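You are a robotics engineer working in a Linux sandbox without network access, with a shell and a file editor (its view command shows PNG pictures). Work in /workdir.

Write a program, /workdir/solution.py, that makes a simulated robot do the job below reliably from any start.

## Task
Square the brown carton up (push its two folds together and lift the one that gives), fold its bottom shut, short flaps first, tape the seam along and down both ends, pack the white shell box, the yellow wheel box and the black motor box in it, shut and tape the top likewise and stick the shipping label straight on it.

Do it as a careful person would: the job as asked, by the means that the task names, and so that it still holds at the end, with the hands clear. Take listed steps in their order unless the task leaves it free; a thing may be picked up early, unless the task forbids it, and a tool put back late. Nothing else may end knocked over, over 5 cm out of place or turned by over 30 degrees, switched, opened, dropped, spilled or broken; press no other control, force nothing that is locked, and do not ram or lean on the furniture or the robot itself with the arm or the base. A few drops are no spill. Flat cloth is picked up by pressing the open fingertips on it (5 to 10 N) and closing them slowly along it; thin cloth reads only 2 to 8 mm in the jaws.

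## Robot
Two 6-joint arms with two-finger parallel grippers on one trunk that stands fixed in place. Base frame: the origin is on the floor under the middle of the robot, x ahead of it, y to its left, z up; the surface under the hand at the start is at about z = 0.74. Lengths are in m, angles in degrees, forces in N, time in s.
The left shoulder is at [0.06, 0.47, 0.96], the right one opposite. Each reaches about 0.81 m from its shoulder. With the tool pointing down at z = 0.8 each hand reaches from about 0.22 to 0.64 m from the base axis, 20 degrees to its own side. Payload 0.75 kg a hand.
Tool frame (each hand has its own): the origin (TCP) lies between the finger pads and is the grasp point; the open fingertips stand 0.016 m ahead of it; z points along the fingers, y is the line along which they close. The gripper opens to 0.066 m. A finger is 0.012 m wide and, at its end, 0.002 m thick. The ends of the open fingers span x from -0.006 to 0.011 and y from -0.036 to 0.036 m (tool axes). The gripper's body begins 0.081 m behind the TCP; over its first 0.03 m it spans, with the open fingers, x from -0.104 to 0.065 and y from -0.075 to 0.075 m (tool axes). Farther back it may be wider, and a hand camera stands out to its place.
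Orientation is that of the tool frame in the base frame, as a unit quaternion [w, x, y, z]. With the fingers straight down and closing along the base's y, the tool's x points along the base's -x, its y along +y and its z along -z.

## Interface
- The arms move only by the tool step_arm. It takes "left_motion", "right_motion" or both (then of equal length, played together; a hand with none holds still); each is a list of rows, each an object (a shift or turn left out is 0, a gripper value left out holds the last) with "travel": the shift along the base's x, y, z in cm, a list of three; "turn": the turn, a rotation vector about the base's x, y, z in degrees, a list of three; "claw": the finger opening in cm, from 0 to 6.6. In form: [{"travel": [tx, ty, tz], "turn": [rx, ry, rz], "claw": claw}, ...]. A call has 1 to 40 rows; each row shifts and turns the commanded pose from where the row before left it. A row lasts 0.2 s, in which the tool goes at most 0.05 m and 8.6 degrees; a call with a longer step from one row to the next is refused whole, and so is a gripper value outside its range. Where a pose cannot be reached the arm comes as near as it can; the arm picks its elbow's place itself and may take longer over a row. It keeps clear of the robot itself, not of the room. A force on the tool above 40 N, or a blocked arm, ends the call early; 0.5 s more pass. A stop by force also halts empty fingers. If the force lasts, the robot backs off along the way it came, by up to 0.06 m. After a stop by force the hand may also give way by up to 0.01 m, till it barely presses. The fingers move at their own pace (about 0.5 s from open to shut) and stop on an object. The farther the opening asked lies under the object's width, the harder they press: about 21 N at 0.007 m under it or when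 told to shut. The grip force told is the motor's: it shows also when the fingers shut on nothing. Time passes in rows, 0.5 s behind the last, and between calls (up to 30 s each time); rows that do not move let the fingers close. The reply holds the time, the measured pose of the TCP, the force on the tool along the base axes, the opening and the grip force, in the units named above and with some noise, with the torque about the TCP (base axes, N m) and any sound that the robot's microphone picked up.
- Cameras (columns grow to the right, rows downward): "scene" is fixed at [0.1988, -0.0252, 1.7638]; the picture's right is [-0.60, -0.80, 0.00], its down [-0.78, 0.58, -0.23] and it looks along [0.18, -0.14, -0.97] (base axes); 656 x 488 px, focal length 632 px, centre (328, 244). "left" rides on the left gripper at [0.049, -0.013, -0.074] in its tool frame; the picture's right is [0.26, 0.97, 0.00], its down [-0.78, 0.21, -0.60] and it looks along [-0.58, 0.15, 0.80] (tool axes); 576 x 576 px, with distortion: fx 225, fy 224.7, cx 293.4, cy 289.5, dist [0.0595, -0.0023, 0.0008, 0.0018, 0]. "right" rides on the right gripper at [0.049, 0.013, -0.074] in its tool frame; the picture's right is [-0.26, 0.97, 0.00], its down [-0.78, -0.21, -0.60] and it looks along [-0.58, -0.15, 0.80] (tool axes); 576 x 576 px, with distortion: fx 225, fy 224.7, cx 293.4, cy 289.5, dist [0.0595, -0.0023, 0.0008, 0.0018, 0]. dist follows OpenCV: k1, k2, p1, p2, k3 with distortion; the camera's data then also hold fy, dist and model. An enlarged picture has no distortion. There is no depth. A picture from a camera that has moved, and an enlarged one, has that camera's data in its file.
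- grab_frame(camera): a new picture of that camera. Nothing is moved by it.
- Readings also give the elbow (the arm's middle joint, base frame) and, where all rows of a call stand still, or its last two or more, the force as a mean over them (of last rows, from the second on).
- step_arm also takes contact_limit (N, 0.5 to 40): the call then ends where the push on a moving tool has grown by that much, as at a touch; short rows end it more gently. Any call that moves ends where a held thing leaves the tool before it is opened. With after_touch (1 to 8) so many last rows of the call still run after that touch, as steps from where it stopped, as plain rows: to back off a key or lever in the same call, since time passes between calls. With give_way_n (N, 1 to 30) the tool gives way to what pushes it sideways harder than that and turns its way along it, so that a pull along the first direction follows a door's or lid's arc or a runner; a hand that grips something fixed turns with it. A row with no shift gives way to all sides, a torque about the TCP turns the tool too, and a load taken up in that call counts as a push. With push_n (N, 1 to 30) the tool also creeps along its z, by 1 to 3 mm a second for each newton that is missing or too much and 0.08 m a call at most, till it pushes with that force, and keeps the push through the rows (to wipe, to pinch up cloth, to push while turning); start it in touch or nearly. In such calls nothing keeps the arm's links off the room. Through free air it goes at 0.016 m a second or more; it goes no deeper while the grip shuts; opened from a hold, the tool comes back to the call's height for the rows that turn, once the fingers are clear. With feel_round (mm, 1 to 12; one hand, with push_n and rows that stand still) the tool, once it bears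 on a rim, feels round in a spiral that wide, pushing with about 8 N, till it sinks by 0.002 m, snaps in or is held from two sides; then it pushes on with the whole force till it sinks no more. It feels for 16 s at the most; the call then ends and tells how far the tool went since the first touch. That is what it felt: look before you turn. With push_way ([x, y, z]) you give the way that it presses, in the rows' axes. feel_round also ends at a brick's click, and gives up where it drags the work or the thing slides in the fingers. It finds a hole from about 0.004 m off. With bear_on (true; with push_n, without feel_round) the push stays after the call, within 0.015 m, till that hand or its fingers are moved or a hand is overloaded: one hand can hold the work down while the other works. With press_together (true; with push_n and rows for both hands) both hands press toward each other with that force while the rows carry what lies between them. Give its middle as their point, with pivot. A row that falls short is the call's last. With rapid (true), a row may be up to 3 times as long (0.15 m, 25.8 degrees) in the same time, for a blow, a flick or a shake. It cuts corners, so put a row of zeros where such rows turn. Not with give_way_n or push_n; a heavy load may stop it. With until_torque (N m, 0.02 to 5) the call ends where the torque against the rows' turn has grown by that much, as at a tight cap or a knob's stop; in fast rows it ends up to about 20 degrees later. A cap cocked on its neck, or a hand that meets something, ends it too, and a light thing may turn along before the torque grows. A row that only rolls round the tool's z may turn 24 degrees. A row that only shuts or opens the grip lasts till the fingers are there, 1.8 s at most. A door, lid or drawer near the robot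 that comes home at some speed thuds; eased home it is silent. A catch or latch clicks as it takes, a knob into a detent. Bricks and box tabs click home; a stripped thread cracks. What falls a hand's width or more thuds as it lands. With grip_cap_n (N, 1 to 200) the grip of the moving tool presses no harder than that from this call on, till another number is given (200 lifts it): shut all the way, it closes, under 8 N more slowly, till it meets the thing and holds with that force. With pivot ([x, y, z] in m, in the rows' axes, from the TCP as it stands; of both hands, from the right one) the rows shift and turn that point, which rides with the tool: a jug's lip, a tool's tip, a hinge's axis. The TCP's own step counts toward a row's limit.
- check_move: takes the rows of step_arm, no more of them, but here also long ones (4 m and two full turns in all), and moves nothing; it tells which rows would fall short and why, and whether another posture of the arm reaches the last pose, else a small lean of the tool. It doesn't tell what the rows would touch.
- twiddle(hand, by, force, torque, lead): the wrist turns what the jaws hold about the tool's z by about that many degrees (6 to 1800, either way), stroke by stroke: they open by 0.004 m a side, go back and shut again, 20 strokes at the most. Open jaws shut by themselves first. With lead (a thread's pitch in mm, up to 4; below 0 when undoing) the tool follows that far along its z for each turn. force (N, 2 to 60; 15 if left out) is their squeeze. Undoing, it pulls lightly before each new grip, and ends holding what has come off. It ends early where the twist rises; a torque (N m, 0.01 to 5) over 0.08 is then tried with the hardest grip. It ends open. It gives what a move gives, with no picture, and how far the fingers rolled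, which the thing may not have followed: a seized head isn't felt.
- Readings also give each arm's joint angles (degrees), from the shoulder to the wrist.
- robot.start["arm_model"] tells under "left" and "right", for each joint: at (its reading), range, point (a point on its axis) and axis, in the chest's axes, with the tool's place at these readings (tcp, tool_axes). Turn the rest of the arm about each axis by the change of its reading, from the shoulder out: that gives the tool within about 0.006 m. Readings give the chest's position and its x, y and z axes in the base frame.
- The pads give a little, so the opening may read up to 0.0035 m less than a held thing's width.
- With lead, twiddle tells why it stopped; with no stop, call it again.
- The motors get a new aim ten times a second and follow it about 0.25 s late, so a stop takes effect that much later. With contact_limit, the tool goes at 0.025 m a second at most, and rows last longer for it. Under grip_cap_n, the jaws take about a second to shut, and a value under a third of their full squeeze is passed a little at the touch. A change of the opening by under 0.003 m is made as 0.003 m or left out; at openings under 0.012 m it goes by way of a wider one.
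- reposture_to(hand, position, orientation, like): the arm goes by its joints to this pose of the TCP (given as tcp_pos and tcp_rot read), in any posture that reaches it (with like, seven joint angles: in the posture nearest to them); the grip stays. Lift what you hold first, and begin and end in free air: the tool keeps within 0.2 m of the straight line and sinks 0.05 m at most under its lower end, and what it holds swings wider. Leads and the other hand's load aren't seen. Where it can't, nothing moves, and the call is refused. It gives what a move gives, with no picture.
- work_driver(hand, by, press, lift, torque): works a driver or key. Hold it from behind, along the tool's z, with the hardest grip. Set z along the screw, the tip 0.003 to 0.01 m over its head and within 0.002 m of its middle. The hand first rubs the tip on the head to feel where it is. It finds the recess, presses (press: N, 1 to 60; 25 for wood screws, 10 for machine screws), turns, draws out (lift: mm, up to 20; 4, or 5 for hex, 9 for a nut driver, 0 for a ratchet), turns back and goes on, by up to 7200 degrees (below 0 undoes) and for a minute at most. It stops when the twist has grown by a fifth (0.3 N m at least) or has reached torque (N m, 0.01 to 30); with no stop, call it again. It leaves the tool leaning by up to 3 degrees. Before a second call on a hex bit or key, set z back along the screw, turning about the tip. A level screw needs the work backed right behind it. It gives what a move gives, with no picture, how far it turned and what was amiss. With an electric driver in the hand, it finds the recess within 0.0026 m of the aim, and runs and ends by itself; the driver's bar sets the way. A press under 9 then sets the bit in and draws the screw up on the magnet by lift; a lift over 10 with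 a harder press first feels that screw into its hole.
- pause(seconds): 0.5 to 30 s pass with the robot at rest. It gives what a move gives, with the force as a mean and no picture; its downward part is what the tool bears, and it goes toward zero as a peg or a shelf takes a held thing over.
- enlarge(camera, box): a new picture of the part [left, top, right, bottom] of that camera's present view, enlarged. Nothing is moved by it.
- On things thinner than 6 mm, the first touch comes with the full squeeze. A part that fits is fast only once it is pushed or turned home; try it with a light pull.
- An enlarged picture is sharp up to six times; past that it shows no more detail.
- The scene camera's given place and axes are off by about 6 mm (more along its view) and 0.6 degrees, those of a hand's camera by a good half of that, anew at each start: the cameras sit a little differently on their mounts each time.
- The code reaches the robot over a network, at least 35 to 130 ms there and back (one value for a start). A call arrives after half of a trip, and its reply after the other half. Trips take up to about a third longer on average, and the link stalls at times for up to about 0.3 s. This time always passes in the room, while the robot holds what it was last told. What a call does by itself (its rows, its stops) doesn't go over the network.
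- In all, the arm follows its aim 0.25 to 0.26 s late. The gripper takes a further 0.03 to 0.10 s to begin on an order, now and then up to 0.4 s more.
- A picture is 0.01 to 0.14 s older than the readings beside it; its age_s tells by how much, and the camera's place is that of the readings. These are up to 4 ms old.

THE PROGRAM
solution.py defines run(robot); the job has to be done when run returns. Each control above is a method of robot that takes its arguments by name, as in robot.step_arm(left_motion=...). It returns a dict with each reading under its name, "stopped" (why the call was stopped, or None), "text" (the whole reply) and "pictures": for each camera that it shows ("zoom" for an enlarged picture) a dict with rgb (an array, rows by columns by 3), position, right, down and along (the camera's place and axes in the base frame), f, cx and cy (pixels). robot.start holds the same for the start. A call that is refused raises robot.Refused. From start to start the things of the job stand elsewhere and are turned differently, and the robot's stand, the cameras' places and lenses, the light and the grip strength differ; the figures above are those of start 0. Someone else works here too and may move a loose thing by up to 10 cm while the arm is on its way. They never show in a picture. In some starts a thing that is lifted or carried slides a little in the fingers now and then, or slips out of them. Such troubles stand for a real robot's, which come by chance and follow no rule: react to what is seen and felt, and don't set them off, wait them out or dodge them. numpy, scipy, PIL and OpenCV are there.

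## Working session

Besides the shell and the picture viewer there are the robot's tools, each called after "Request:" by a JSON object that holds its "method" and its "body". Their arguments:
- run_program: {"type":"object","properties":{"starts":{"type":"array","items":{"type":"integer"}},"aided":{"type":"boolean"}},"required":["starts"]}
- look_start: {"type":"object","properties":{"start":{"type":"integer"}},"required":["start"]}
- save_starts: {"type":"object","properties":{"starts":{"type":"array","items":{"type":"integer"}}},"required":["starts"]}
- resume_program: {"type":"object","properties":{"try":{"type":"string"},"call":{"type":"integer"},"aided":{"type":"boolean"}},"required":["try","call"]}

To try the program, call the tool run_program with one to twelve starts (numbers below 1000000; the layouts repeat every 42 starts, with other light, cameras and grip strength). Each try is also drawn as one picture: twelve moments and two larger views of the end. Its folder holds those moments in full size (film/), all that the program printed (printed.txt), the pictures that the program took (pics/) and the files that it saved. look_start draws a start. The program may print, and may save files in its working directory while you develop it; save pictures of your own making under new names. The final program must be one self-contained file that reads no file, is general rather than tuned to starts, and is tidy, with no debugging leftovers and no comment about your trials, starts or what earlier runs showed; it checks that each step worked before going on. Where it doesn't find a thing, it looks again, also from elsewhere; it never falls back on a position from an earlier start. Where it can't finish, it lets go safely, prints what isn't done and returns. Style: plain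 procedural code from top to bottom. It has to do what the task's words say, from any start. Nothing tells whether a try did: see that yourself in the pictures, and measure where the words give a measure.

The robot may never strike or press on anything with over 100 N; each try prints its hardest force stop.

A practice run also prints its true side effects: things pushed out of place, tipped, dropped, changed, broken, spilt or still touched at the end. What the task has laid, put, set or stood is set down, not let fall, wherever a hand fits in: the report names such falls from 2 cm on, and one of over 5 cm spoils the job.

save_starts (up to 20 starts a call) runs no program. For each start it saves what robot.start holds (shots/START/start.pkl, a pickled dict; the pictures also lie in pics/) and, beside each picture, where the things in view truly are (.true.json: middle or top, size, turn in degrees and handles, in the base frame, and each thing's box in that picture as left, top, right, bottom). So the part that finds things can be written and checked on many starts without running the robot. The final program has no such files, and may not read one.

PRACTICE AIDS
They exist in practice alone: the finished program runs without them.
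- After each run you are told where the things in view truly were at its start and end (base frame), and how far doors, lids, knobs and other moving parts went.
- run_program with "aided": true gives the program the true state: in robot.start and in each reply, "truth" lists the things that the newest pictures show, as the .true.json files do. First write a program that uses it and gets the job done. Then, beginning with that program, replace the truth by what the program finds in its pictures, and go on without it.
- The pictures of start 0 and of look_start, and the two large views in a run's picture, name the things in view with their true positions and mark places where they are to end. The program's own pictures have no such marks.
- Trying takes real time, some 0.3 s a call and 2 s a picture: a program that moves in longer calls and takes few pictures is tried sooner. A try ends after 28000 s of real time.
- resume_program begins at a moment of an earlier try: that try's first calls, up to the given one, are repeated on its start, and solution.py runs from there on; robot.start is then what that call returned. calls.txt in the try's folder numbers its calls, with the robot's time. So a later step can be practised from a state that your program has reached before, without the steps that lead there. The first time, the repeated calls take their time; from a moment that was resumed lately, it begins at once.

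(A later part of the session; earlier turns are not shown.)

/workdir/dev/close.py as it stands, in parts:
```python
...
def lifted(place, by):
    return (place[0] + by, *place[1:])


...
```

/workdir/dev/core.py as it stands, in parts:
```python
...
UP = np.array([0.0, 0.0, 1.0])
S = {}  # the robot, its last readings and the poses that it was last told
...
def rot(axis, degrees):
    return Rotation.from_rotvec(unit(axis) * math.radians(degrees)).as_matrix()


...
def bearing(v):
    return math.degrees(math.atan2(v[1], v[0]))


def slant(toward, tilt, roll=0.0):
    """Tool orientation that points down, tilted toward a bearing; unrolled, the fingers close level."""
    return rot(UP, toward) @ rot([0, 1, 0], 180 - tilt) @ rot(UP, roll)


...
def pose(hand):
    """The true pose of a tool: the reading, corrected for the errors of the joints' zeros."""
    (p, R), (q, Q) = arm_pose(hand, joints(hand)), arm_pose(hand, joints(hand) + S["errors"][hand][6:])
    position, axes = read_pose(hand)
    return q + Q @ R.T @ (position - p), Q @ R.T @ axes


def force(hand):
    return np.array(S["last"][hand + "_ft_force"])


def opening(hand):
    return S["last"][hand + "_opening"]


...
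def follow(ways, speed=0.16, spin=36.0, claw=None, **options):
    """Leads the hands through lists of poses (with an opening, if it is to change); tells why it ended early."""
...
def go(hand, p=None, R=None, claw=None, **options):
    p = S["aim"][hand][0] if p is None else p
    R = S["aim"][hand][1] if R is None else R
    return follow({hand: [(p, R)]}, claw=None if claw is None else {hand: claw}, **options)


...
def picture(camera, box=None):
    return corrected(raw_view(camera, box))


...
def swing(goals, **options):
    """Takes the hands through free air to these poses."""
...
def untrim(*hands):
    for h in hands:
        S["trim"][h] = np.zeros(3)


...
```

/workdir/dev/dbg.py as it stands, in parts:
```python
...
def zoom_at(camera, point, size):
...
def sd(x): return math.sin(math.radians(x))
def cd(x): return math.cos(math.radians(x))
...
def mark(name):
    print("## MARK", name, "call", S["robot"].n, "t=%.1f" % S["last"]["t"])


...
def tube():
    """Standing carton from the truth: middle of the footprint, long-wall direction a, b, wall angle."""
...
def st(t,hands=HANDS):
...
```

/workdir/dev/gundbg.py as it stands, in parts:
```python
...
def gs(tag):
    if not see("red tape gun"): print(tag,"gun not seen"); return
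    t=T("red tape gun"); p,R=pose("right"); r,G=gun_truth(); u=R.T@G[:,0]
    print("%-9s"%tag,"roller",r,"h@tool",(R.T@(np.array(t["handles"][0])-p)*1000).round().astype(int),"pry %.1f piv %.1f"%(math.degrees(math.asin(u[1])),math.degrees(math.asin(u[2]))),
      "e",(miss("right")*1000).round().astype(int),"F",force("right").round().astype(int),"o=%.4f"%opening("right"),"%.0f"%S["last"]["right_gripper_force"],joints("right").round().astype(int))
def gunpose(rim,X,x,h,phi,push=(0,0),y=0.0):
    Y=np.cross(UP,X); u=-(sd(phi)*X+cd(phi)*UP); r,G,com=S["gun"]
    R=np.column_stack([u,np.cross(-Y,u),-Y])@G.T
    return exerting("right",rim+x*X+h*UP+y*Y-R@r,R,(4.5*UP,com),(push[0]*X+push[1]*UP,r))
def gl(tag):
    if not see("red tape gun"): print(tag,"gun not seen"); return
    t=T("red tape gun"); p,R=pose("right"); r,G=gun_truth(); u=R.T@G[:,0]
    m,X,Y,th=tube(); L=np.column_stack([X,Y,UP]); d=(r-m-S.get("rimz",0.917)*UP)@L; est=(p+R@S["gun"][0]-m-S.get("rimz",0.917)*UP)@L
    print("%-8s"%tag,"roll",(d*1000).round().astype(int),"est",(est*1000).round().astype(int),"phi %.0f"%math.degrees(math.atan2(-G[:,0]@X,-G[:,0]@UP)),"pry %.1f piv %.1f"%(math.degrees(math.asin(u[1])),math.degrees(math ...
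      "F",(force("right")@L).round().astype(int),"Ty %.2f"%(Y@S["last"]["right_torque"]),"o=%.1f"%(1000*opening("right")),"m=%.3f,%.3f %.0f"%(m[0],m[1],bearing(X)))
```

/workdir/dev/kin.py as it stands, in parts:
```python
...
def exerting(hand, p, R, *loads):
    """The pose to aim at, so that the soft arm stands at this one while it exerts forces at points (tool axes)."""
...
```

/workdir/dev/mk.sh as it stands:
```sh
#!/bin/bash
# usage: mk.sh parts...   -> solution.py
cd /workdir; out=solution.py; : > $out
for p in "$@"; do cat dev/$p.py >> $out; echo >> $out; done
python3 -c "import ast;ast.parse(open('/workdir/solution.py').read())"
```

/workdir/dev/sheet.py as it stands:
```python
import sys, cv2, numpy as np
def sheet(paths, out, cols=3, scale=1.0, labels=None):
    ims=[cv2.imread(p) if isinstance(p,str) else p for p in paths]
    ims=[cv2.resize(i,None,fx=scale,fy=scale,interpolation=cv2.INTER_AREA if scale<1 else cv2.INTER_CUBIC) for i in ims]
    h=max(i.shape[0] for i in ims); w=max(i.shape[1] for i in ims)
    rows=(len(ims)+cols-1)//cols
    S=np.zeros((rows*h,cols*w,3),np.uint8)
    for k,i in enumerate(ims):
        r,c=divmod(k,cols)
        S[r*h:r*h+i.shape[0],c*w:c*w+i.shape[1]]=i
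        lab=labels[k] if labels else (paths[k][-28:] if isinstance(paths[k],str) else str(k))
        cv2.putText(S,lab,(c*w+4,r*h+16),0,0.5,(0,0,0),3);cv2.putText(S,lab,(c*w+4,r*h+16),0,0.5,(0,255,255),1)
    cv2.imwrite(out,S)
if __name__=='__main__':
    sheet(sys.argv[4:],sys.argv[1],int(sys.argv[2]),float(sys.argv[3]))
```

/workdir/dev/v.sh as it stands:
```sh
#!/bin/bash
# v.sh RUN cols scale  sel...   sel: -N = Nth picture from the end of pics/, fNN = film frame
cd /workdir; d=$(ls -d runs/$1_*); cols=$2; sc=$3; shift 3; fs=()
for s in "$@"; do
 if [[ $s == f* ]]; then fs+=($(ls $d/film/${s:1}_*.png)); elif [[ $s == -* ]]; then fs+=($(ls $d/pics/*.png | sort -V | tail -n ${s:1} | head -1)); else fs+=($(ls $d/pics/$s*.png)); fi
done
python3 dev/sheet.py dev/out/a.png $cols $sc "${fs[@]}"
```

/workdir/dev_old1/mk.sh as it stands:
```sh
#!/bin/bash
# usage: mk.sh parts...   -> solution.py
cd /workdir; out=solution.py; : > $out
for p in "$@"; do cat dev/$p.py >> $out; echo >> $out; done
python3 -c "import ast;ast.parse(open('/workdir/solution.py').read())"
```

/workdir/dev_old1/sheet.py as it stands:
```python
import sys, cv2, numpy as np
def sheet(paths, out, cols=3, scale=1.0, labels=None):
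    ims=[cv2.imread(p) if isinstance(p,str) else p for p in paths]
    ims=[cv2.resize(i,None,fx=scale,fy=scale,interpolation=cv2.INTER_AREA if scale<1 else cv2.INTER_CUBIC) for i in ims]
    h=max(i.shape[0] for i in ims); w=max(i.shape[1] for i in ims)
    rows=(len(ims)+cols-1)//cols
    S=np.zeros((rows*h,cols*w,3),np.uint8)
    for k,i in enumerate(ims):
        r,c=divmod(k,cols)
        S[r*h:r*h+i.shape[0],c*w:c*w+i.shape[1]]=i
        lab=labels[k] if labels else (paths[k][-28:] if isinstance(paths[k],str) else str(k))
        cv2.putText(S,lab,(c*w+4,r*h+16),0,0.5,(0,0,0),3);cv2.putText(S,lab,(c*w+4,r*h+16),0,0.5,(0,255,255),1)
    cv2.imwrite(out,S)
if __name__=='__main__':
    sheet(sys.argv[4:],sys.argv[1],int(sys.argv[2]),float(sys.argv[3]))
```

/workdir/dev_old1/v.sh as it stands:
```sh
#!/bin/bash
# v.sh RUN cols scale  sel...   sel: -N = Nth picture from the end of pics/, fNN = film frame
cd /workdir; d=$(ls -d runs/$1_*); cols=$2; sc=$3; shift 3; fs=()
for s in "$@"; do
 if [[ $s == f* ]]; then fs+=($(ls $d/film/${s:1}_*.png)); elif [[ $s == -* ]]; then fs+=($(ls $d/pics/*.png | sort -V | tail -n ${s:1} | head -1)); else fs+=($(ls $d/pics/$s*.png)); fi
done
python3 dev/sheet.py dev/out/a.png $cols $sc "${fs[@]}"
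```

View /workdir/dev/out/a.png

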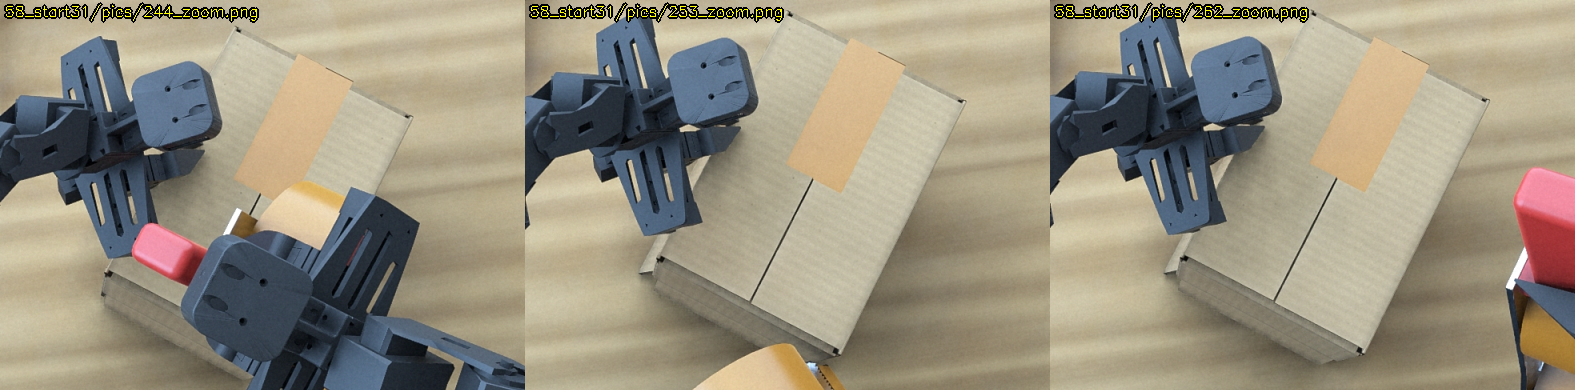

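```bash
cd /workdir; python3 - <<'EOF'
s=open('dev/gundbg.py').read()
s=s.replace('''def gunpose(rim,X,x,h,phi,push=(0,0),y=0.0):
    Y=np.cross(UP,X); u=-(sd(phi)*X+cd(phi)*UP); r,G,com=S["gun"]
    R=np.column_stack([u,np.cross(-Y,u),-Y])@G.T
    return exerting("right",rim+x*X+h*UP+y*Y-R@r,R,(4.5*UP,com),(push[0]*X+push[1]*UP,r))''','''def gunpose(rim,X,x,h,phi,push=(0,0),y=0.0,lean=0.0,side=0.0):
    Y=np.cross(UP,X); u=-(sd(phi)*X+cd(phi)*UP); r,G,com=S["gun"]
    R=rot(np.cross(u,Y),lean)@np.column_stack([u,np.cross(-Y,u),-Y])@G.T
    return exerting("right",rim+x*X+h*UP+y*Y-R@r,R,(4.5*UP,com),(push[0]*X+push[1]*UP+side*Y,r))''')
s=s.replace('''"pry %.1f piv %.1f"%(math.degrees(math.asin(u[1])),math.degrees(math.asin(u[2]))),
      "F",(force("right")@L).round().astype(int),"Ty %.2f"%(Y@S["last"]["right_torque"]),"o=%.1f"%(1000*opening("right")),"m=%.3f,%.3f %.0f"%(m[0],m[1],bearing(X)))''','''"pry %.1f piv %.1f"%(math.degrees(math.asin(u[1])),math.degrees(math.asin(u[2]))),"lean %.1f"%math.degrees(math.asin(G[:,0]@Y)),"steer %.1f"%math.degrees(math.asin(G[:,1]@Y)),
      "F",(force("right")@L).round().astype(int),"m=%.3f,%.3f %.0f"%(m[0],m[1],bearing(X)))''')
open('dev/gundbg.py','w').write(s)
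EOF
cat > dev/x.py <<'EOF'
RESUME=184
def body():
    picture("scene")
    m,X,Y,th=tube(); rim=m+0.917*UP; brg=bearing(X)
    def roller():
        p,R=pose("right"); return p+R@S["gun"][0]
    def roll(x,h,phi,a,F,tag="",quiet=False,fix=(),y=0.0,lean=3):
        P=gunpose(rim,X,x,h,phi,(-F*sd(a),-F*cd(a)),y=y,lean=lean)
        go("right",*P,speed=0.06)
        for i in range(2):
            e=roller()-(rim+x*X+h*UP+y*Y); e=sum((d*(d@e) for d in fix),np.zeros(3))
            if np.linalg.norm(e)<0.004: break
            S["trim"]["right"]=S["trim"]["right"]-0.8*e; go("right",*P,speed=0.06)
        if not quiet: gl(tag or "%.0f,%.0f"%(1000*x,1000*h))
    roll(0.045,0.014,-10,0,12)
    RL=slant(brg-50,42); S["trim"]["left"]=np.zeros(3)
    follow({"left":[lifted(S["aim"]["left"],0.025*UP),lifted(S["aim"]["left"],0.04*UP+0.1*Y)]}); gl("l up")
    for x in (0.02,-0.01,-0.04,-0.07,-0.1): roll(x,0.014,-12,0,12)
    mark("end"); zoom_at("scene",rim,0.3)
    RL=slant(brg-70,42)
    tip=rim+0.05*X+0.04*Y+0.003*UP-0.016*RL[:,2]
    follow({"left":[(tip+0.04*UP+0.06*Y,RL,0.004),(tip+0.02*UP,RL),(tip,RL)]}); go("left",*exerting("left",tip,RL,(-16*UP,np.array([0,0,0.016])))); st("l on"); gl("l on")
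    roll(-0.106,0.020,-30,0,0)
    roll(-0.130,0.018,-45,0,0,fix=(X,UP))
    roll(-0.131,-0.014,-58,0,0,fix=(X,UP))
    roll(-0.121,-0.016,-58,-90,7)
    for h in (-0.035,-0.06): roll(-0.121,h,-58,-90,7)
    mark("down"); zoom_at("scene",rim-0.02*X,0.3)
    for phi in (-48,-40,-32,-24): roll(-0.121,-0.06,phi,-90,5)
    mark("tipped"); 
    untrim("right"); roll(-0.17,-0.04,-24,0,0,quiet=True); roll(-0.17,0.06,-24,0,0,quiet=True); roll(-0.1,0.1,0,0,0,y=-0.12); zoom_at("scene",rim-0.02*X,0.3)
    untrim("left"); follow({"left":[(tip+0.08*UP,RL)]})
    swing({"left":(rim-0.23*X+0.08*Y+0.02*UP,slant(brg-25,50))}); picture("left"); st("end")
EOF
bash dev/mk.sh core kin close cal dbg gundbg x
```

```text
(no output)
```

Request:
{"method": "resume_program", "body": {"try": "057_start31", "call": 184, "aided": true}}

```text
start 31: the program ran to its end; ended at 302 s after 32 calls; force stops 0; side effects: parcel gun is still touched; picture: runs/059_start31/film.png
truly, at the start (base frame, m): brown carton middle [0.342, -0.055, 0.742], turned -103.0 degrees; white shell box middle [0.509, 0.133, 0.774], turned -6.0 degrees; brown carton inside top [0.299, -0.045, 0.818], turned -103.0 degrees; yellow wheel box middle [0.314, 0.252, 0.755], turned -10.0 degrees; black motor box middle [0.267, 0.345, 0.758], turned -62.0 degrees; shipping label middle [0.466, 0.273, 0.815], turned -83.0 degrees; brown carton left wall middle [0.35, -0.02, 0.748], turned to 2.0 degrees (shut 90.0, open 0.0); brown carton left top flap middle [0.433, -0.039, 0.748], turned to 0.0 degrees (shut 90.0, open 0.0); brown carton front top flap middle [0.429, -0.074, 0.742], turned to 0.0 degrees (shut 90.0, open 0.0); brown carton left bottom flap middle [0.267, -0.002, 0.748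], turned to 0.0 degrees (shut 90.0, open 0.0); brown carton front bottom flap middle [0.256, -0.035, 0.742], turned to 0.0 degrees (shut 90.0, open 0.0); brown carton back wall middle [0.31, -0.201, 0.751], turned to 178.0 degrees (shut 90.0, open 0.0); brown carton back top flap middle [0.396, -0.22, 0.751], turned to 0.0 degrees (shut 90.0, open 0.0); brown carton back bottom flap middle [0.223, -0.182, 0.751], turned to 0.0 degrees (shut 90.0, open 0.0); label feeder middle [0.504, 0.278, 0.777], turned -83.0 degrees; red tape gun middle [0.389, -0.399, 0.769], turned 7.0 degrees
truly, at the end (base frame, m): brown carton middle [0.378, -0.191, 0.866], turned -35.0 degrees; white shell box middle [0.565, 0.133, 0.774], turned -10.0 degrees; brown carton inside top [0.423, -0.129, 0.911], turned -35.0 degrees; yellow wheel box middle [0.314, 0.252, 0.755], turned -10.0 degrees; black motor box middle [0.267, 0.345, 0.758], turned -62.0 degrees; shipping label middle [0.466, 0.273, 0.815], turned -83.0 degrees; red tape gun middle [0.272, -0.181, 1.158], turned 158.0 degrees; brown carton left wall middle [0.332, -0.064, 0.866], turned to 89.6 degrees (shut 90.0, open 0.0); brown carton left bottom flap middle [0.363, -0.086, 0.913], turned to 89.9 degrees (shut 90.0, open 0.0); brown carton left top flap middle [0.331, -0.064, 0.782], turned to -1.1 degrees (shut 90.0, open 0.0); brown carton back bottom flap middle [0.446, -0.098, 0.917], turned to 90.2 degrees (shut 90.0, open 0.0); brown carton back wall middle [0.468, -0.067, 0.866], turned to 90.4 degrees (shut 90.0, open 0.0); brown carton front bottom flap middle [0.4, -0.16, 0.917], turned to 90.2 degrees (shut 90.0, open 0.0); brown carton back top flap middle [0.468, -0.067, 0.778], turned to 0.3 degrees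 (shut 90.0, open 0.0); brown carton front top flap middle [0.378, -0.191, 0.778], turned to 0.8 degrees (shut 90.0, open 0.0); brown carton right bottom flap middle [0.483, -0.172, 0.913], turned to 89.9 degrees (shut 90.0, open 0.0)
truly, parts that move: brown carton left wall turns from 90 (shut) to 0 (open) degrees: 2 at the start, 2 to 89.6 on the way, 89.6 at the end; brown carton left top flap turns from 90 (shut) to 0 (open) degrees: 0 at the start, -1.1 to 0 on the way, -1.1 at the end; brown carton front top flap turns from 90 (shut) to 0 (open) degrees: 0 at the start, 0 to 0.8 on the way, 0.8 at the end; brown carton left bottom flap turns from 90 (shut) to 0 (open) degrees: 0 at the start, 0 to 90 on the way, 89.9 at the end; brown carton front bottom flap turns from 90 (shut) to 0 (open) degrees: 0 at the start, 0 to 90.3 on the way, 90.2 at the end; brown carton back wall turns from 90 (shut) to 0 (open) degrees: 178 at the start, 90.4 to 178 on the way, 90.4 at the end; brown carton back top flap turns from 90 (shut) to 0 (open) degrees: 0 at the start, 0 to 0.3 on the way, 0.3 at the end; brown carton back bottom flap turns from 90 (shut) to 0 (open) degrees: 0 at the start, 0 to 90.3 on the way, 90.2 at the end
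7 steer 0.7 F [ 3 -4  6] m=0.385,-0.108 -37
-100,14  roll [-91 -13  13] est [-92  -2  13] phi -13 pry -0.6 piv 42.5 lean -0.8 steer 0.5 F [ 3 -3  5] m=0.385,-0.108 -37
## MARK end call 192 t=269.5
  !! call 195 left hand out of reach, approached as far as the arm can: row 4 (row 4: the arm is stretched; short by 0.018 m and 4.0 degrees)
  !! call 196 left hand out of reach, approached as far as the arm can: row 1 (row 1: the arm is stretched; short by 0.012 m and 1.0 degrees)
l on      l e=[0 0 0] F=[ 3 -1  1] r e=[ 3 -1 15] F=[ 0 -4  5] | c=0.340,-0.166,0.866 y=-37 t=90 lw=90 lb=90 rb=90 fb=90 bb=90
l on     roll [-93 -12  13] est [-93  -2  13] phi -13 pry -0.3 piv 43.4 lean -0.3 steer 0.4 F [ 2 -3  5] m=0.385,-0.108 -37
-106,20  roll [-105   -9   23] est [-106    1   23] phi -30 pry -0.7 piv 42.7 lean -0.1 steer 0.1 F [ 5 -6 -7] m=0.385,-0.108 -37
-130,18  roll [-130   -9   19] est [-131    1   20] phi -45 pry -0.2 piv 42.7 lean -0.2 steer 0.1 F [ 0  0 -1] m=0.385,-0.108 -37
-131,-14 roll [-133   -8  -13] est [-132    1  -12] phi -57 pry -0.1 piv 43.1 lean 0.3 steer -0.2 F [ 7 -6 -5] m=0.385,-0.108 -37
-121,-16 roll [-127   -9  -13] est [-124    2  -10] phi -61 pry 0.6 piv 42.8 lean -2.1 steer 1.7 F [-7  7 -5] m=0.400,-0.121 -36
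-121,-35 roll [-126   -8  -24] est [-123    2  -22] phi -61 pry 0.6 piv 42.7 lean -2.0 steer 1.5 F [-2  0 -2] m=0.401,-0.122 -36
-121,-60 roll [-127   -9  -49] est [-125    2  -48] phi -61 pry 0.4 piv 42.8 lean -2.0 steer 1.6 F [ 0  1 -2] m=0.402,-0.122 -36
## MARK down call 203 t=281.9
-121,-60 roll [-130   -8  -58] est [-128    1  -57] phi -51 pry 0.3 piv 43.0 lean -1.4 steer 1.3 F [-6  6 -5] m=0.402,-0.122 -36
-121,-60 roll [-128   -7  -59] est [-125    3  -57] phi -43 pry 0.9 piv 43.1 lean -1.1 steer 1.1 F [-6  7 -4] m=0.403,-0.123 -36
-121,-60 roll [-131   -5  -60] est [-127    4  -58] phi -35 pry 0.9 piv 43.2 lean -0.7 steer 1.2 F [-5  8 -4] m=0.407,-0.126 -36
-121,-60 roll [-139   -4  -60] est [-136    7  -59] phi -28 pry 0.3 piv 42.8 lean -1.2 steer 0.2 F [-4  8 -3] m=0.415,-0.131 -35
## MARK tipped call 208 t=286.6
-100,100 roll [-146 -122  101] est [-143 -112  102] phi 1 pry 0.2 piv 43.0 lean -0.1 steer -1.8 F [0 6 1] m=0.415,-0.131 -35
  !! call 213 left hand out of reach, approached as far as the arm can: row 1 (row 1: the arm is stretched; short by 0.022 m and 2.0 degrees)
end       l e=[ 0 -1  1] F=[ 2 -1  2] r e=[ 0  1 -6] F=[ 2  3 -3] | c=0.373,-0.191,0.866 y=-35 t=90 lw=90 lb=90 rb=90 fb=90 bb=90
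## END call 216
```

```bash
cd /workdir; head -12 runs/059_start31/printed.txt; bash dev/v.sh 059 4 0.7 -4 -3 -2 -1
```

```text
restored 058 call 185
45,14    roll [ 53 -11  13] est [54 -4 13] phi -11 pry -0.2 piv 44.2 lean 0.8 steer 0.8 F [ 4  6 11] m=0.385,-0.108 -37
l up     roll [ 53 -11  13] est [54 -4 13] phi -11 pry -0.2 piv 44.1 lean 0.8 steer 0.7 F [ 2  5 10] m=0.385,-0.108 -37
20,14    roll [ 24 -11  13] est [25 -3 13] phi -12 pry -0.2 piv 43.7 lean 0.2 steer 0.4 F [1 6 9] m=0.385,-0.108 -37
-10,14   roll [ -7 -12  13] est [-5 -4 13] phi -12 pry 0.0 piv 43.6 lean 0.2 steer 0.6 F [2 5 8] m=0.385,-0.108 -37
-40,14   roll [-36 -13  13] est [-34  -2  13] phi -12 pry 0.1 piv 42.8 lean -0.6 steer 0.3 F [ 3 -4  5] m=0.385,-0.108 -37
  !! call 191 heard: snap
-70,14   roll [-65 -14  13] est [-62  -3  13] phi -12 pry 0.4 piv 42.9 lean -0.7 steer 0.7 F [ 3 -4  6] m=0.385,-0.108 -37
-100,14  roll [-91 -13  13] est [-92  -2  13] phi -13 pry -0.6 piv 42.5 lean -0.8 steer 0.5 F [ 3 -3  5] m=0.385,-0.108 -37
## MARK end call 192 t=269.5
  !! call 195 left hand out of reach, approached as far as the arm can: row 4 (row 4: the arm is stretched; short by 0.018 m and 4.0 degrees)
  !! call 196 left hand out of reach, approached as far as the arm can: row 1 (row 1: the arm is stretched; short by 0.012 m and 1.0 degrees)
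```

View /workdir/dev/out/a.png

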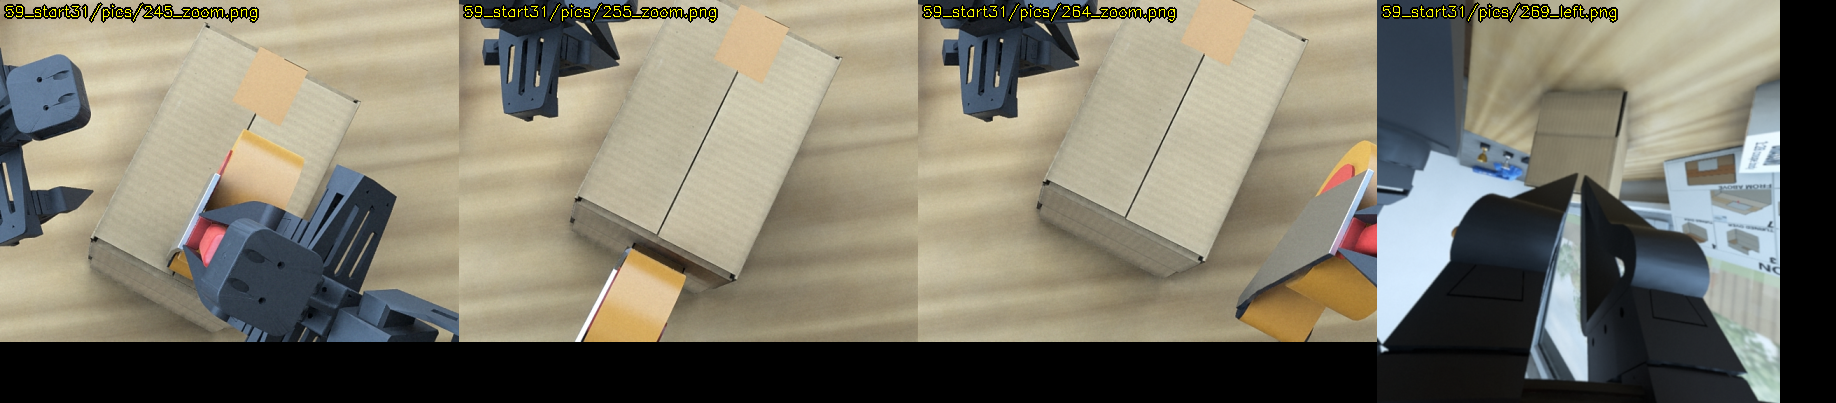

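```bash
cd /workdir; cat > dev/x.py <<'EOF'
RESUME=183
def body():
    picture("scene")
    m,X,Y,th=tube(); rim=m+0.917*UP; brg=bearing(X)
    def roller():
        p,R=pose("right"); return p+R@S["gun"][0]
    def plumb():
        p,R=pose("right"); r,G,com=S["gun"]
        lean=math.degrees(math.asin((R@G[:,0])@Y)); Q=rot(G[:,1],lean)
        if abs((R@Q@G[:,0])@Y)>abs((R@G[:,0])@Y): Q=Q.T
        if (Q@G)[2,0]<math.sin(math.radians(46.1)): S["gun"]=(Q@r,Q@G,Q@com)
    def roll(x,h,phi,a,F,tag="",quiet=False,fix=(),y=0.0,top=False):
        P=gunpose(rim,X,x,h,phi,(-F*sd(a),-F*cd(a)),y=y)
        go("right",*P,speed=0.06)
        for i in range(2):
            e=roller()-(rim+x*X+h*UP+y*Y); e=sum((d*(d@e) for d in fix),np.zeros(3))
            if np.linalg.norm(e)<0.004: break
            S["trim"]["right"]=S["trim"]["right"]-0.8*e; go("right",*P,speed=0.06)
        if top:
            plumb(); S["trim"]["right"]=S["trim"]["right"]-0.7*Y*((roller()-rim)@Y-y)
        if not quiet: gl(tag or "%.0f,%.0f"%(1000*x,1000*h))
    for x in (0.09,0.07,0.045): roll(x,0.014,-10,0,12,top=True,y=0.001)
    RL=slant(brg-50,42); S["trim"]["left"]=np.zeros(3)
    follow({"left":[lifted(S["aim"]["left"],0.025*UP),lifted(S["aim"]["left"],0.04*UP+0.07*Y+0.02*X)]})
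    for x in (0.01,-0.03,-0.07): roll(x,0.014,-12,0,12,top=True,y=0.001)
    roll(-0.097,0.014,-25,0,11,top=True,y=0.001)
    mark("end"); zoom_at("scene",rim,0.3)
    RL=slant(brg-52,44)
    tip=rim+0.015*X+0.052*Y+0.003*UP-0.016*RL[:,2]
    follow({"left":[(tip+0.03*UP+0.04*Y,RL,0.004),(tip+0.02*UP,RL),(tip,RL)]}); go("left",*exerting("left",tip,RL,(-17*UP,np.array([0,0,0.016])))); st("l on"); gl("l on")
    roll(-0.106,0.020,-32,0,0)
    roll(-0.130,0.018,-45,0,0,fix=(X,UP,Y))
    roll(-0.131,-0.014,-58,0,0,fix=(X,UP,Y))
    roll(-0.121,-0.016,-58,-90,7)
    for h in (-0.035,-0.06): roll(-0.121,h,-58,-90,7)
    mark("down"); zoom_at("scene",rim-0.02*X,0.3)
    for phi in (-48,-40,-32,-24): roll(-0.121,-0.06,phi,-90,5)
    mark("tipped"); 
    untrim("right"); roll(-0.17,-0.04,-24,0,0,quiet=True); roll(-0.17,0.06,-24,0,0,quiet=True); roll(-0.1,0.1,0,0,0,y=-0.12); zoom_at("scene",rim-0.02*X,0.3)
    untrim("left"); follow({"left":[(tip+0.06*UP+0.03*Y,RL)]})
    swing({"left":(rim-0.2*X+0.04*Y+0.02*UP,slant(brg-15,50),0.066)}); picture("left"); st("end")
EOF
bash dev/mk.sh core kin close cal dbg gundbg x
```

```text
(no output)
```

Request:
{"method": "resume_program", "body": {"try": "057_start31", "call": 183, "aided": true}}

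```text
start 31: the program ran to its end; ended at 300 s after 33 calls; force stops 0; side effects: parcel gun is still touched; picture: runs/060_start31/film.png
truly, at the start (base frame, m): brown carton middle [0.342, -0.055, 0.742], turned -103.0 degrees; white shell box middle [0.509, 0.133, 0.774], turned -6.0 degrees; brown carton inside top [0.299, -0.045, 0.818], turned -103.0 degrees; yellow wheel box middle [0.314, 0.252, 0.755], turned -10.0 degrees; black motor box middle [0.267, 0.345, 0.758], turned -62.0 degrees; shipping label middle [0.466, 0.273, 0.815], turned -83.0 degrees; brown carton left wall middle [0.35, -0.02, 0.748], turned to 2.0 degrees (shut 90.0, open 0.0); brown carton left top flap middle [0.433, -0.039, 0.748], turned to 0.0 degrees (shut 90.0, open 0.0); brown carton front top flap middle [0.429, -0.074, 0.742], turned to 0.0 degrees (shut 90.0, open 0.0); brown carton left bottom flap middle [0.267, -0.002, 0.748], turned to 0.0 degrees (shut 90.0, open 0.0); brown carton front bottom flap middle [0.256, -0.035, 0.742], turned to 0.0 degrees (shut 90.0, open 0.0); brown carton back wall middle [0.31, -0.201, 0.751], turned to 178.0 degrees (shut 90.0, open 0.0); brown carton back top flap middle [0.396, -0.22, 0.751], turned to 0.0 degrees (shut 90.0, open 0.0); brown carton back bottom flap middle [0.223, -0.182, 0.751], turned to 0.0 degrees (shut 90.0, open 0.0); label feeder middle [0.504, 0.278, 0.777], turned -83.0 degrees; red tape gun middle [0.389, -0.399, 0.769], turned 7.0 degrees
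truly, at the end (base frame, m): brown carton middle [0.341, -0.157, 0.866], turned -37.0 degrees; white shell box middle [0.565, 0.133, 0.774], turned -10.0 degrees; brown carton inside top [0.388, -0.096, 0.911], turned -37.0 degrees; yellow wheel box middle [0.314, 0.252, 0.755], turned -10.0 degrees; black motor box middle [0.267, 0.345, 0.758], turned -62.0 degrees; shipping label middle [0.466, 0.273, 0.815], turned -83.0 degrees; red tape gun middle [0.273, -0.172, 1.156], turned 149.0 degrees; brown carton left wall middle [0.3, -0.028, 0.866], turned to 89.6 degrees (shut 90.0, open 0.0); brown carton left bottom flap middle [0.33, -0.051, 0.913], turned to 90.0 degrees (shut 90.0, open 0.0); brown carton left top flap middle [0.299, -0.027, 0.782], turned to -1.1 degrees (shut 90.0, open 0.0); brown carton back bottom flap middle [0.412, -0.065, 0.917], turned to 90.3 degrees (shut 90.0, open 0.0); brown carton front bottom flap middle [0.365, -0.126, 0.917], turned to 90.2 degrees (shut 90.0, open 0.0); brown carton back wall middle [0.435, -0.035, 0.866], turned to 90.4 degrees (shut 90.0, open 0.0); brown carton back top flap middle [0.435, -0.036, 0.778], turned to 1.4 degrees (shut 90.0, open 0.0); brown carton right bottom flap middle [0.447, -0.141, 0.913], turned to 90.0 degrees (shut 90.0, open 0.0); brown carton front top flap middle [0.341, -0.157, 0.778], turned to -0.5 degrees (shut 90.0, open 0.0)
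truly, parts that move: brown carton left wall turns from 90 (shut) to 0 (open) degrees: 2 at the start, 2 to 89.6 on the way, 89.6 at the end; brown carton left top flap turns from 90 (shut) to 0 (open) degrees: 0 at the start, -1.1 to 0 on the way, -1.1 at the end; brown carton front top flap turns from 90 (shut) to 0 (open) degrees: 0 at the start, -0.5 to 0 on the way, -0.5 at the end; brown carton left bottom flap turns from 90 (shut) to 0 (open) degrees: 0 at the start, 0 to 90 on the way, 90 at the end; brown carton front bottom flap turns from 90 (shut) to 0 (open) degrees: 0 at the start, 0 to 90.3 on the way, 90.2 at the end; brown carton back wall turns from 90 (shut) to 0 (open) degrees: 178 at the start, 90.4 to 178 on the way, 90.4 at the end; brown carton back top flap turns from 90 (shut) to 0 (open) degrees: 0 at the start, 0 to 2.9 on the way, 1.4 at the end; brown carton back bottom flap turns from 90 (shut) to 0 (open) degrees: 0 at the start, 0 to 90.3 on the way, 90.3 at the end
i -12 pry 0.0 piv 45.4 lean -1.0 steer 0.2 F [3 5 8] m=0.385,-0.107 -37
  !! call 190 heard: rip
-30,14   roll [-29  -4  13] est [-26  -1  14] phi -11 pry 0.5 piv 45.6 lean -1.3 steer 0.2 F [ 2 -5  2] m=0.385,-0.107 -37
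  !! call 191 heard: rip
-70,14   roll [-65   0  13] est [-63   3  13] phi -12 pry 0.1 piv 45.2 lean -1.5 steer 0.3 F [ 2 -5  5] m=0.385,-0.107 -37
  !! call 192 heard: rip
-97,14   roll [-93  -3  13] est [-96   0  13] phi -25 pry -1.3 piv 45.1 lean -1.3 steer -0.0 F [ 3 -5  4] m=0.385,-0.107 -37
## MARK end call 192 t=270.1
l on      l e=[  9 -11  51] F=[ 12 -13  23] r e=[ 5  0 12] F=[ 1 -5  3] | c=0.340,-0.164,0.866 y=-37 t=90 lw=90 lb=90 rb=90 fb=90 bb=90
l on     roll [-93  -1  13] est [-96  -1  12] phi -25 pry -1.5 piv 46.1 lean -0.4 steer -0.1 F [ 4 -3  3] m=0.385,-0.106 -37
-106,20  roll [-104    1   24] est [-104    2   25] phi -32 pry -0.4 piv 45.8 lean 0.2 steer 0.1 F [ 5 -6 -6] m=0.386,-0.106 -37
-130,18  roll [-131    0   16] est [-130   -2   17] phi -44 pry 0.1 piv 46.7 lean 0.7 steer -0.0 F [-2  5 -1] m=0.386,-0.106 -37
-131,-14 roll [-129   -3  -18] est [-128   -1  -17] phi -57 pry -0.1 piv 45.7 lean -0.1 steer 0.0 F [ 6 -6 -5] m=0.386,-0.105 -37
  !! call 202 heard: snap, rip
-121,-16 roll [-126  -11  -37] est [-110   -5  -19] phi -54 pry 6.4 piv 44.4 lean -2.0 steer 1.4 F [-12   7  -6] m=0.386,-0.105 -37
-121,-35 roll [-127  -14  -49] est [-110   -4  -29] phi -53 pry 7.2 piv 43.2 lean -2.7 steer 1.0 F [-5  1 -1] m=0.386,-0.105 -37
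-121,-60 roll [-126  -15  -72] est [-110   -3  -54] phi -54 pry 6.5 piv 42.8 lean -3.2 steer 1.1 F [-5  0 -2] m=0.386,-0.105 -37
## MARK down call 204 t=282.4
-121,-60 roll [-129  -18  -76] est [-109   -3  -60] phi -44 pry 7.0 piv 41.8 lean -3.8 steer 1.3 F [-9  6 -4] m=0.386,-0.105 -37
-121,-60 roll [-136  -14  -71] est [-117    0  -58] phi -36 pry 6.3 piv 42.3 lean -2.4 steer 1.9 F [-13   5  -2] m=0.386,-0.105 -37
-121,-60 roll [-146  -12  -64] est [-122    2  -55] phi -27 pry 6.8 piv 41.9 lean -1.9 steer 1.9 F [-14   5   2] m=0.386,-0.105 -37
-121,-60 roll [-148  -10  -55] est [-127    5  -50] phi -19 pry 5.9 piv 42.0 lean -0.9 steer 1.9 F [-14   4   5] m=0.387,-0.104 -37
## MARK tipped call 209 t=287.3
  !! call 211 heard: snap
-100,100 roll [-116 -128  103] est [ -98 -121  101] phi 5 pry 4.7 piv 44.6 lean -1.2 steer 0.0 F [-1  6  0] m=0.386,-0.104 -37
end       l e=[0 1 1] F=[ 2 -6 -2] r e=[ 1  1 -7] F=[ 2  3 -1] | c=0.336,-0.157,0.866 y=-37 t=90 lw=90 lb=90 rb=90 fb=90 bb=90
## END call 216
```

```bash
cd /workdir; head -18 runs/060_start31/printed.txt; bash dev/v.sh 060 4 0.7 -4 -3 -2 -1
```

```text
restored 057 call 183
90,14    roll [92 -6 12] est [96 -4 13] phi -10 pry 0.3 piv 45.8 lean -0.8 steer 0.8 F [ 5  5 10] m=0.385,-0.108 -37
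  !! call 186 heard: rip
70,14    roll [75 -1 12] est [78  0 13] phi -10 pry 0.2 piv 45.7 lean -0.8 steer 0.6 F [3 5 9] m=0.385,-0.108 -37
  !! call 187 heard: rip
45,14    roll [48 -2 12] est [52  1 13] phi -10 pry 0.6 piv 45.4 lean -1.1 steer 0.4 F [2 5 7] m=0.385,-0.108 -37
  !! call 189 heard: rip
10,14    roll [11 -3 13] est [13  0 14] phi -12 pry 0.0 piv 45.4 lean -1.0 steer 0.2 F [3 5 8] m=0.385,-0.107 -37
  !! call 190 heard: rip
-30,14   roll [-29  -4  13] est [-26  -1  14] phi -11 pry 0.5 piv 45.6 lean -1.3 steer 0.2 F [ 2 -5  2] m=0.385,-0.107 -37
  !! call 191 heard: rip
-70,14   roll [-65   0  13] est [-63   3  13] phi -12 pry 0.1 piv 45.2 lean -1.5 steer 0.3 F [ 2 -5  5] m=0.385,-0.107 -37
  !! call 192 heard: rip
-97,14   roll [-93  -3  13] est [-96   0  13] phi -25 pry -1.3 piv 45.1 lean -1.3 steer -0.0 F [ 3 -5  4] m=0.385,-0.107 -37
## MARK end call 192 t=270.1
l on      l e=[  9 -11  51] F=[ 12 -13  23] r e=[ 5  0 12] F=[ 1 -5  3] | c=0.340,-0.164,0.866 y=-37 t=90 lw=90 lb=90 rb=90 fb=90 bb=90
l on     roll [-93  -1  13] est [-96  -1  12] phi -25 pry -1.5 piv 46.1 lean -0.4 steer -0.1 F [ 4 -3  3] m=0.385,-0.106 -37
-106,20  roll [-104    1   24] est [-104    2   25] phi -32 pry -0.4 piv 45.8 lean 0.2 steer 0.1 F [ 5 -6 -6] m=0.386,-0.106 -37
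```

View /workdir/dev/out/a.png

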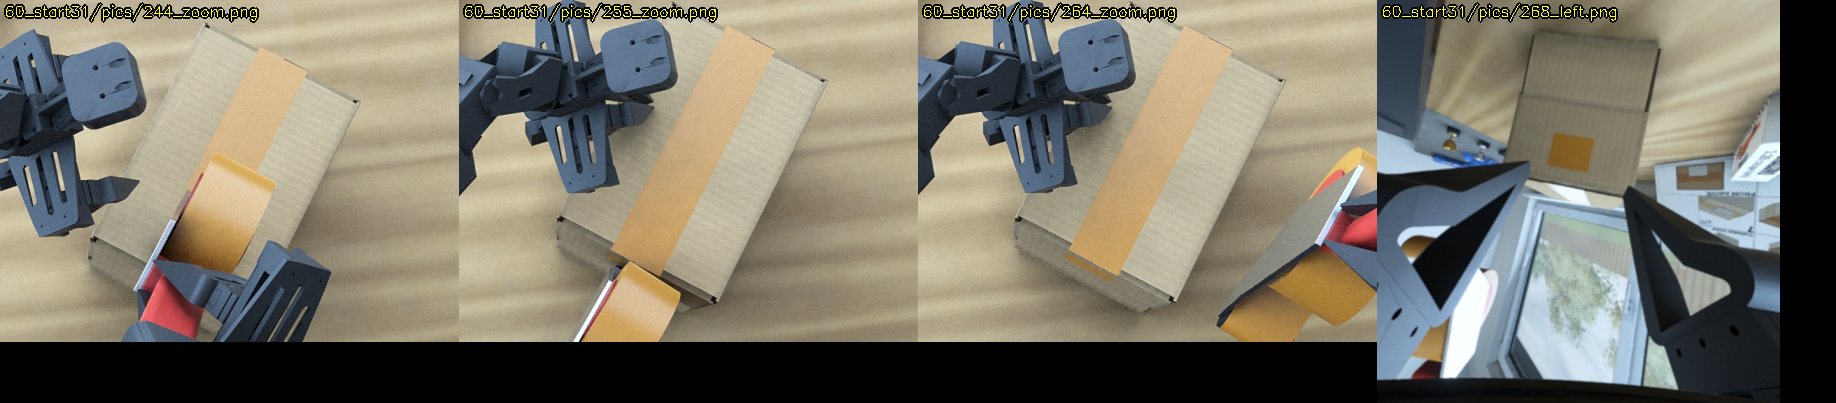

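```bash
cd /workdir; python3 - <<'EOF'
s=open('dev/x.py').read()
a=s.index("    for x in (0.09,0.07,0.045)"); b=s.index('    untrim("left"); follow')
s=s[:a]+'''    RL=slant(brg-52,44)
    tip=rim+0.015*X+0.052*Y+0.003*UP-0.016*RL[:,2]
    follow({"left":[(tip+0.03*UP+0.04*Y,RL,0.004),(tip+0.02*UP,RL),(tip,RL)]}); go("left",*exerting("left",tip,RL,(-12*UP,np.array([0,0,0.016])))); st("l on"); gl("l on")
    roll(-0.104,0.014,-32,0,8,top=True,y=0.001)
    roll(-0.112,0.013,-35,0,7,top=True,y=0.001)
    for x,h in ((-0.119,0.008),(-0.122,0.002),(-0.124,-0.004),(-0.126,-0.01)):
        roll(x,h,-40,0,4,y=0.001)
        if (roller()-rim)[2]<-0.002: break
    roll(-0.123,-0.008,-60,-90,1.5,fix=(UP,Y),y=0.002)
    roll(-0.123,-0.008,-60,-90,4,fix=(Y,),y=0.003)
    roll(-0.123,-0.01,-60,-90,6,fix=(Y,),y=0.003)
    for h in (-0.025,-0.045): roll(-0.123,h,-60,-90,6,fix=(Y,),y=0.003)
    mark("down"); zoom_at("scene",rim-0.02*X,0.3)
    roll(-0.135,-0.06,-60,0,0)
    roll(-0.138,-0.08,-60,0,0)
    for phi in (-45,-30,-15): roll(-0.14,-0.08,phi,0,0)
    mark("tipped"); 
    untrim("right"); roll(-0.17,-0.04,-24,0,0,quiet=True); roll(-0.17,0.06,-24,0,0,quiet=True); roll(-0.1,0.1,0,0,0,y=-0.12); zoom_at("scene",rim-0.02*X,0.3)
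'''+s[b:]
s=s.replace("RESUME=183","RESUME=192")
open('dev/x.py','w').write(s)
EOF
bash dev/mk.sh core kin close cal dbg gundbg x
```

```text
(no output)
```

Request:
{"method": "resume_program", "body": {"try": "060_start31", "call": 192, "aided": true}}

```text
start 31: the program ran to its end; ended at 305 s after 29 calls; force stops 0; side effects: parcel gun is still touched; picture: runs/061_start31/film.png
truly, at the start (base frame, m): brown carton middle [0.342, -0.055, 0.742], turned -103.0 degrees; white shell box middle [0.509, 0.133, 0.774], turned -6.0 degrees; brown carton inside top [0.299, -0.045, 0.818], turned -103.0 degrees; yellow wheel box middle [0.314, 0.252, 0.755], turned -10.0 degrees; black motor box middle [0.267, 0.345, 0.758], turned -62.0 degrees; shipping label middle [0.466, 0.273, 0.815], turned -83.0 degrees; brown carton left wall middle [0.35, -0.02, 0.748], turned to 2.0 degrees (shut 90.0, open 0.0); brown carton left top flap middle [0.433, -0.039, 0.748], turned to 0.0 degrees (shut 90.0, open 0.0); brown carton front top flap middle [0.429, -0.074, 0.742], turned to 0.0 degrees (shut 90.0, open 0.0); brown carton left bottom flap middle [0.267, -0.002, 0.748], turned to 0.0 degrees (shut 90.0, open 0.0); brown carton front bottom flap middle [0.256, -0.035, 0.742], turned to 0.0 degrees (shut 90.0, open 0.0); brown carton back wall middle [0.31, -0.201, 0.751], turned to 178.0 degrees (shut 90.0, open 0.0); brown carton back top flap middle [0.396, -0.22, 0.751], turned to 0.0 degrees (shut 90.0, open 0.0); brown carton back bottom flap middle [0.223, -0.182, 0.751], turned to 0.0 degrees (shut 90.0, open 0.0); label feeder middle [0.504, 0.278, 0.777], turned -83.0 degrees; red tape gun middle [0.389, -0.399,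 0.769], turned 7.0 degrees
truly, at the end (base frame, m): brown carton middle [0.346, -0.155, 0.866], turned -37.0 degrees; white shell box middle [0.565, 0.133, 0.774], turned -10.0 degrees; brown carton inside top [0.392, -0.094, 0.911], turned -37.0 degrees; yellow wheel box middle [0.314, 0.252, 0.755], turned -10.0 degrees; black motor box middle [0.267, 0.345, 0.758], turned -62.0 degrees; shipping label middle [0.466, 0.273, 0.815], turned -83.0 degrees; red tape gun middle [0.273, -0.171, 1.155], turned 146.0 degrees; brown carton left wall middle [0.302, -0.027, 0.866], turned to 89.6 degrees (shut 90.0, open 0.0); brown carton left bottom flap middle [0.333, -0.05, 0.913], turned to 90.0 degrees (shut 90.0, open 0.0); brown carton left top flap middle [0.302, -0.027, 0.782], turned to -1.1 degrees (shut 90.0, open 0.0); brown carton back bottom flap middle [0.415, -0.063, 0.917], turned to 90.3 degrees (shut 90.0, open 0.0); brown carton front bottom flap middle [0.369, -0.125, 0.917], turned to 90.2 degrees (shut 90.0, open 0.0); brown carton back wall middle [0.438, -0.032, 0.866], turned to 90.4 degrees (shut 90.0, open 0.0); brown carton back top flap middle [0.437, -0.033, 0.778], turned to 1.6 degrees (shut 90.0, open 0.0); brown carton right bottom flap middle [0.451, -0.137, 0.913], turned to 90.0 degrees (shut 90.0, open 0.0); brown carton front top flap middle [0.346, -0.156, 0.778], turned to -0.8 degrees (shut 90.0, open 0.0)
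truly, parts that move: brown carton left wall turns from 90 (shut) to 0 (open) degrees: 2 at the start, 2 to 89.6 on the way, 89.6 at the end; brown carton left top flap turns from 90 (shut) to 0 (open) degrees: 0 at the start, -1.1 to 0 on the way, -1.1 at the end; brown carton front top flap turns from 90 (shut) to 0 (open) degrees: 0 at the start, -0.8 to 0 on the way, -0.8 at the end; brown carton left bottom flap turns from 90 (shut) to 0 (open) degrees: 0 at the start, 0 to 90 on the way, 90 at the end; brown carton front bottom flap turns from 90 (shut) to 0 (open) degrees: 0 at the start, 0 to 90.3 on the way, 90.2 at the end; brown carton back wall turns from 90 (shut) to 0 (open) degrees: 178 at the start, 90.4 to 178 on the way, 90.4 at the end; brown carton back top flap turns from 90 (shut) to 0 (open) degrees: 0 at the start, 0 to 2.1 on the way, 1.6 at the end; brown carton back bottom flap turns from 90 (shut) to 0 (open) degrees: 0 at the start, 0 to 90.3 on the way, 90.3 at the end
restored 060 call 194
l on      l e=[ 6 -7 38] F=[ 12 -11  19] r e=[ 5  0 12] F=[ 0 -5  3] | c=0.340,-0.165,0.866 y=-37 t=90 lw=90 lb=90 rb=90 fb=90 bb=90
l on     roll [-92  -2  13] est [-97   0  12] phi -25 pry -1.8 piv 45.7 lean -0.9 steer -0.1 F [ 3 -4  3] m=0.385,-0.107 -37
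-104,14  roll [-102   -3   13] est [-106    0   12] phi -32 pry -1.7 piv 45.3 lean -1.6 steer -0.3 F [ 5 -6 -2] m=0.385,-0.107 -37
-112,13  roll [-122    0    5] est [-121    0    6] phi -32 pry -0.1 piv 46.1 lean -0.6 steer -0.7 F [ 4 -7 -6] m=0.385,-0.106 -37
-119,8   roll [-124    0    3] est [-124    1    4] phi -38 pry -0.2 piv 45.8 lean -0.8 steer -0.3 F [ 6 -7 -6] m=0.385,-0.106 -37
-122,2   roll [-129    0   -3] est [-128    1   -3] phi -38 pry -0.1 piv 45.8 lean -0.8 steer -0.2 F [ 1  1 -3] m=0.385,-0.106 -37
-123,-8  roll [-127    2  -18] est [-120    3   -9] phi -57 pry 2.8 piv 45.6 lean -0.2 steer 0.5 F [-8  6 -4] m=0.385,-0.106 -37
-123,-8  roll [-126    1  -16] est [-117    3   -6] phi -57 pry 3.5 piv 45.6 lean -0.3 steer 0.7 F [ 2 -5 -5] m=0.385,-0.106 -37
  !! call 203 heard: rip
-123,-10 roll [-125   -1  -16] est [-116    2   -5] phi -57 pry 3.9 piv 45.2 lean -0.8 steer 0.9 F [-4  1 -2] m=0.385,-0.106 -37
-123,-25 roll [-127   -3  -33] est [-114    2  -18] phi -56 pry 5.7 piv 44.7 lean -1.2 steer 1.1 F [-4  0  0] m=0.385,-0.106 -37
-123,-45 roll [-126   -4  -54] est [-113    4  -37] phi -56 pry 5.7 piv 43.6 lean -2.0 steer 1.0 F [-5  0 -2] m=0.385,-0.106 -37
## MARK down call 205 t=283.4
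-135,-60 roll [-148   -3  -73] est [-135    4  -58] phi -54 pry 5.6 piv 43.9 lean -1.3 steer 0.2 F [ 6 -7 -4] m=0.385,-0.106 -37
-138,-80 roll [-151   -5  -96] est [-137    1  -80] phi -54 pry 5.6 piv 44.1 lean -1.7 steer -0.0 F [ 2 -2 -2] m=0.385,-0.106 -37
-140,-80 roll [-153   -7  -97] est [-137    1  -85] phi -40 pry 5.1 piv 43.6 lean -2.4 steer 0.1 F [-5  8 -5] m=0.385,-0.106 -37
-140,-80 roll [-171   -5  -93] est [-153    2  -86] phi -23 pry 5.4 piv 44.1 lean -1.1 steer 0.4 F [-10   7  -3] m=0.385,-0.106 -37
-140,-80 roll [-196   -4  -70] est [-174    6  -70] phi -5 pry 6.1 piv 43.5 lean 0.3 steer 0.4 F [-14   5   5] m=0.386,-0.105 -37
## MARK tipped call 212 t=290.4
  !! call 214 heard: snap
-100,100 roll [-119 -123  103] est [-101 -122  101] phi 6 pry 4.9 piv 45.9 lean 0.1 steer 0.2 F [-2  6 -1] m=0.386,-0.105 -37
end       l e=[1 0 2] F=[-2  5  1] r e=[-1  0 -6] F=[ 2  4 -2] | c=0.341,-0.155,0.866 y=-37 t=90 lw=90 lb=90 rb=90 fb=90 bb=90
## END call 221
```

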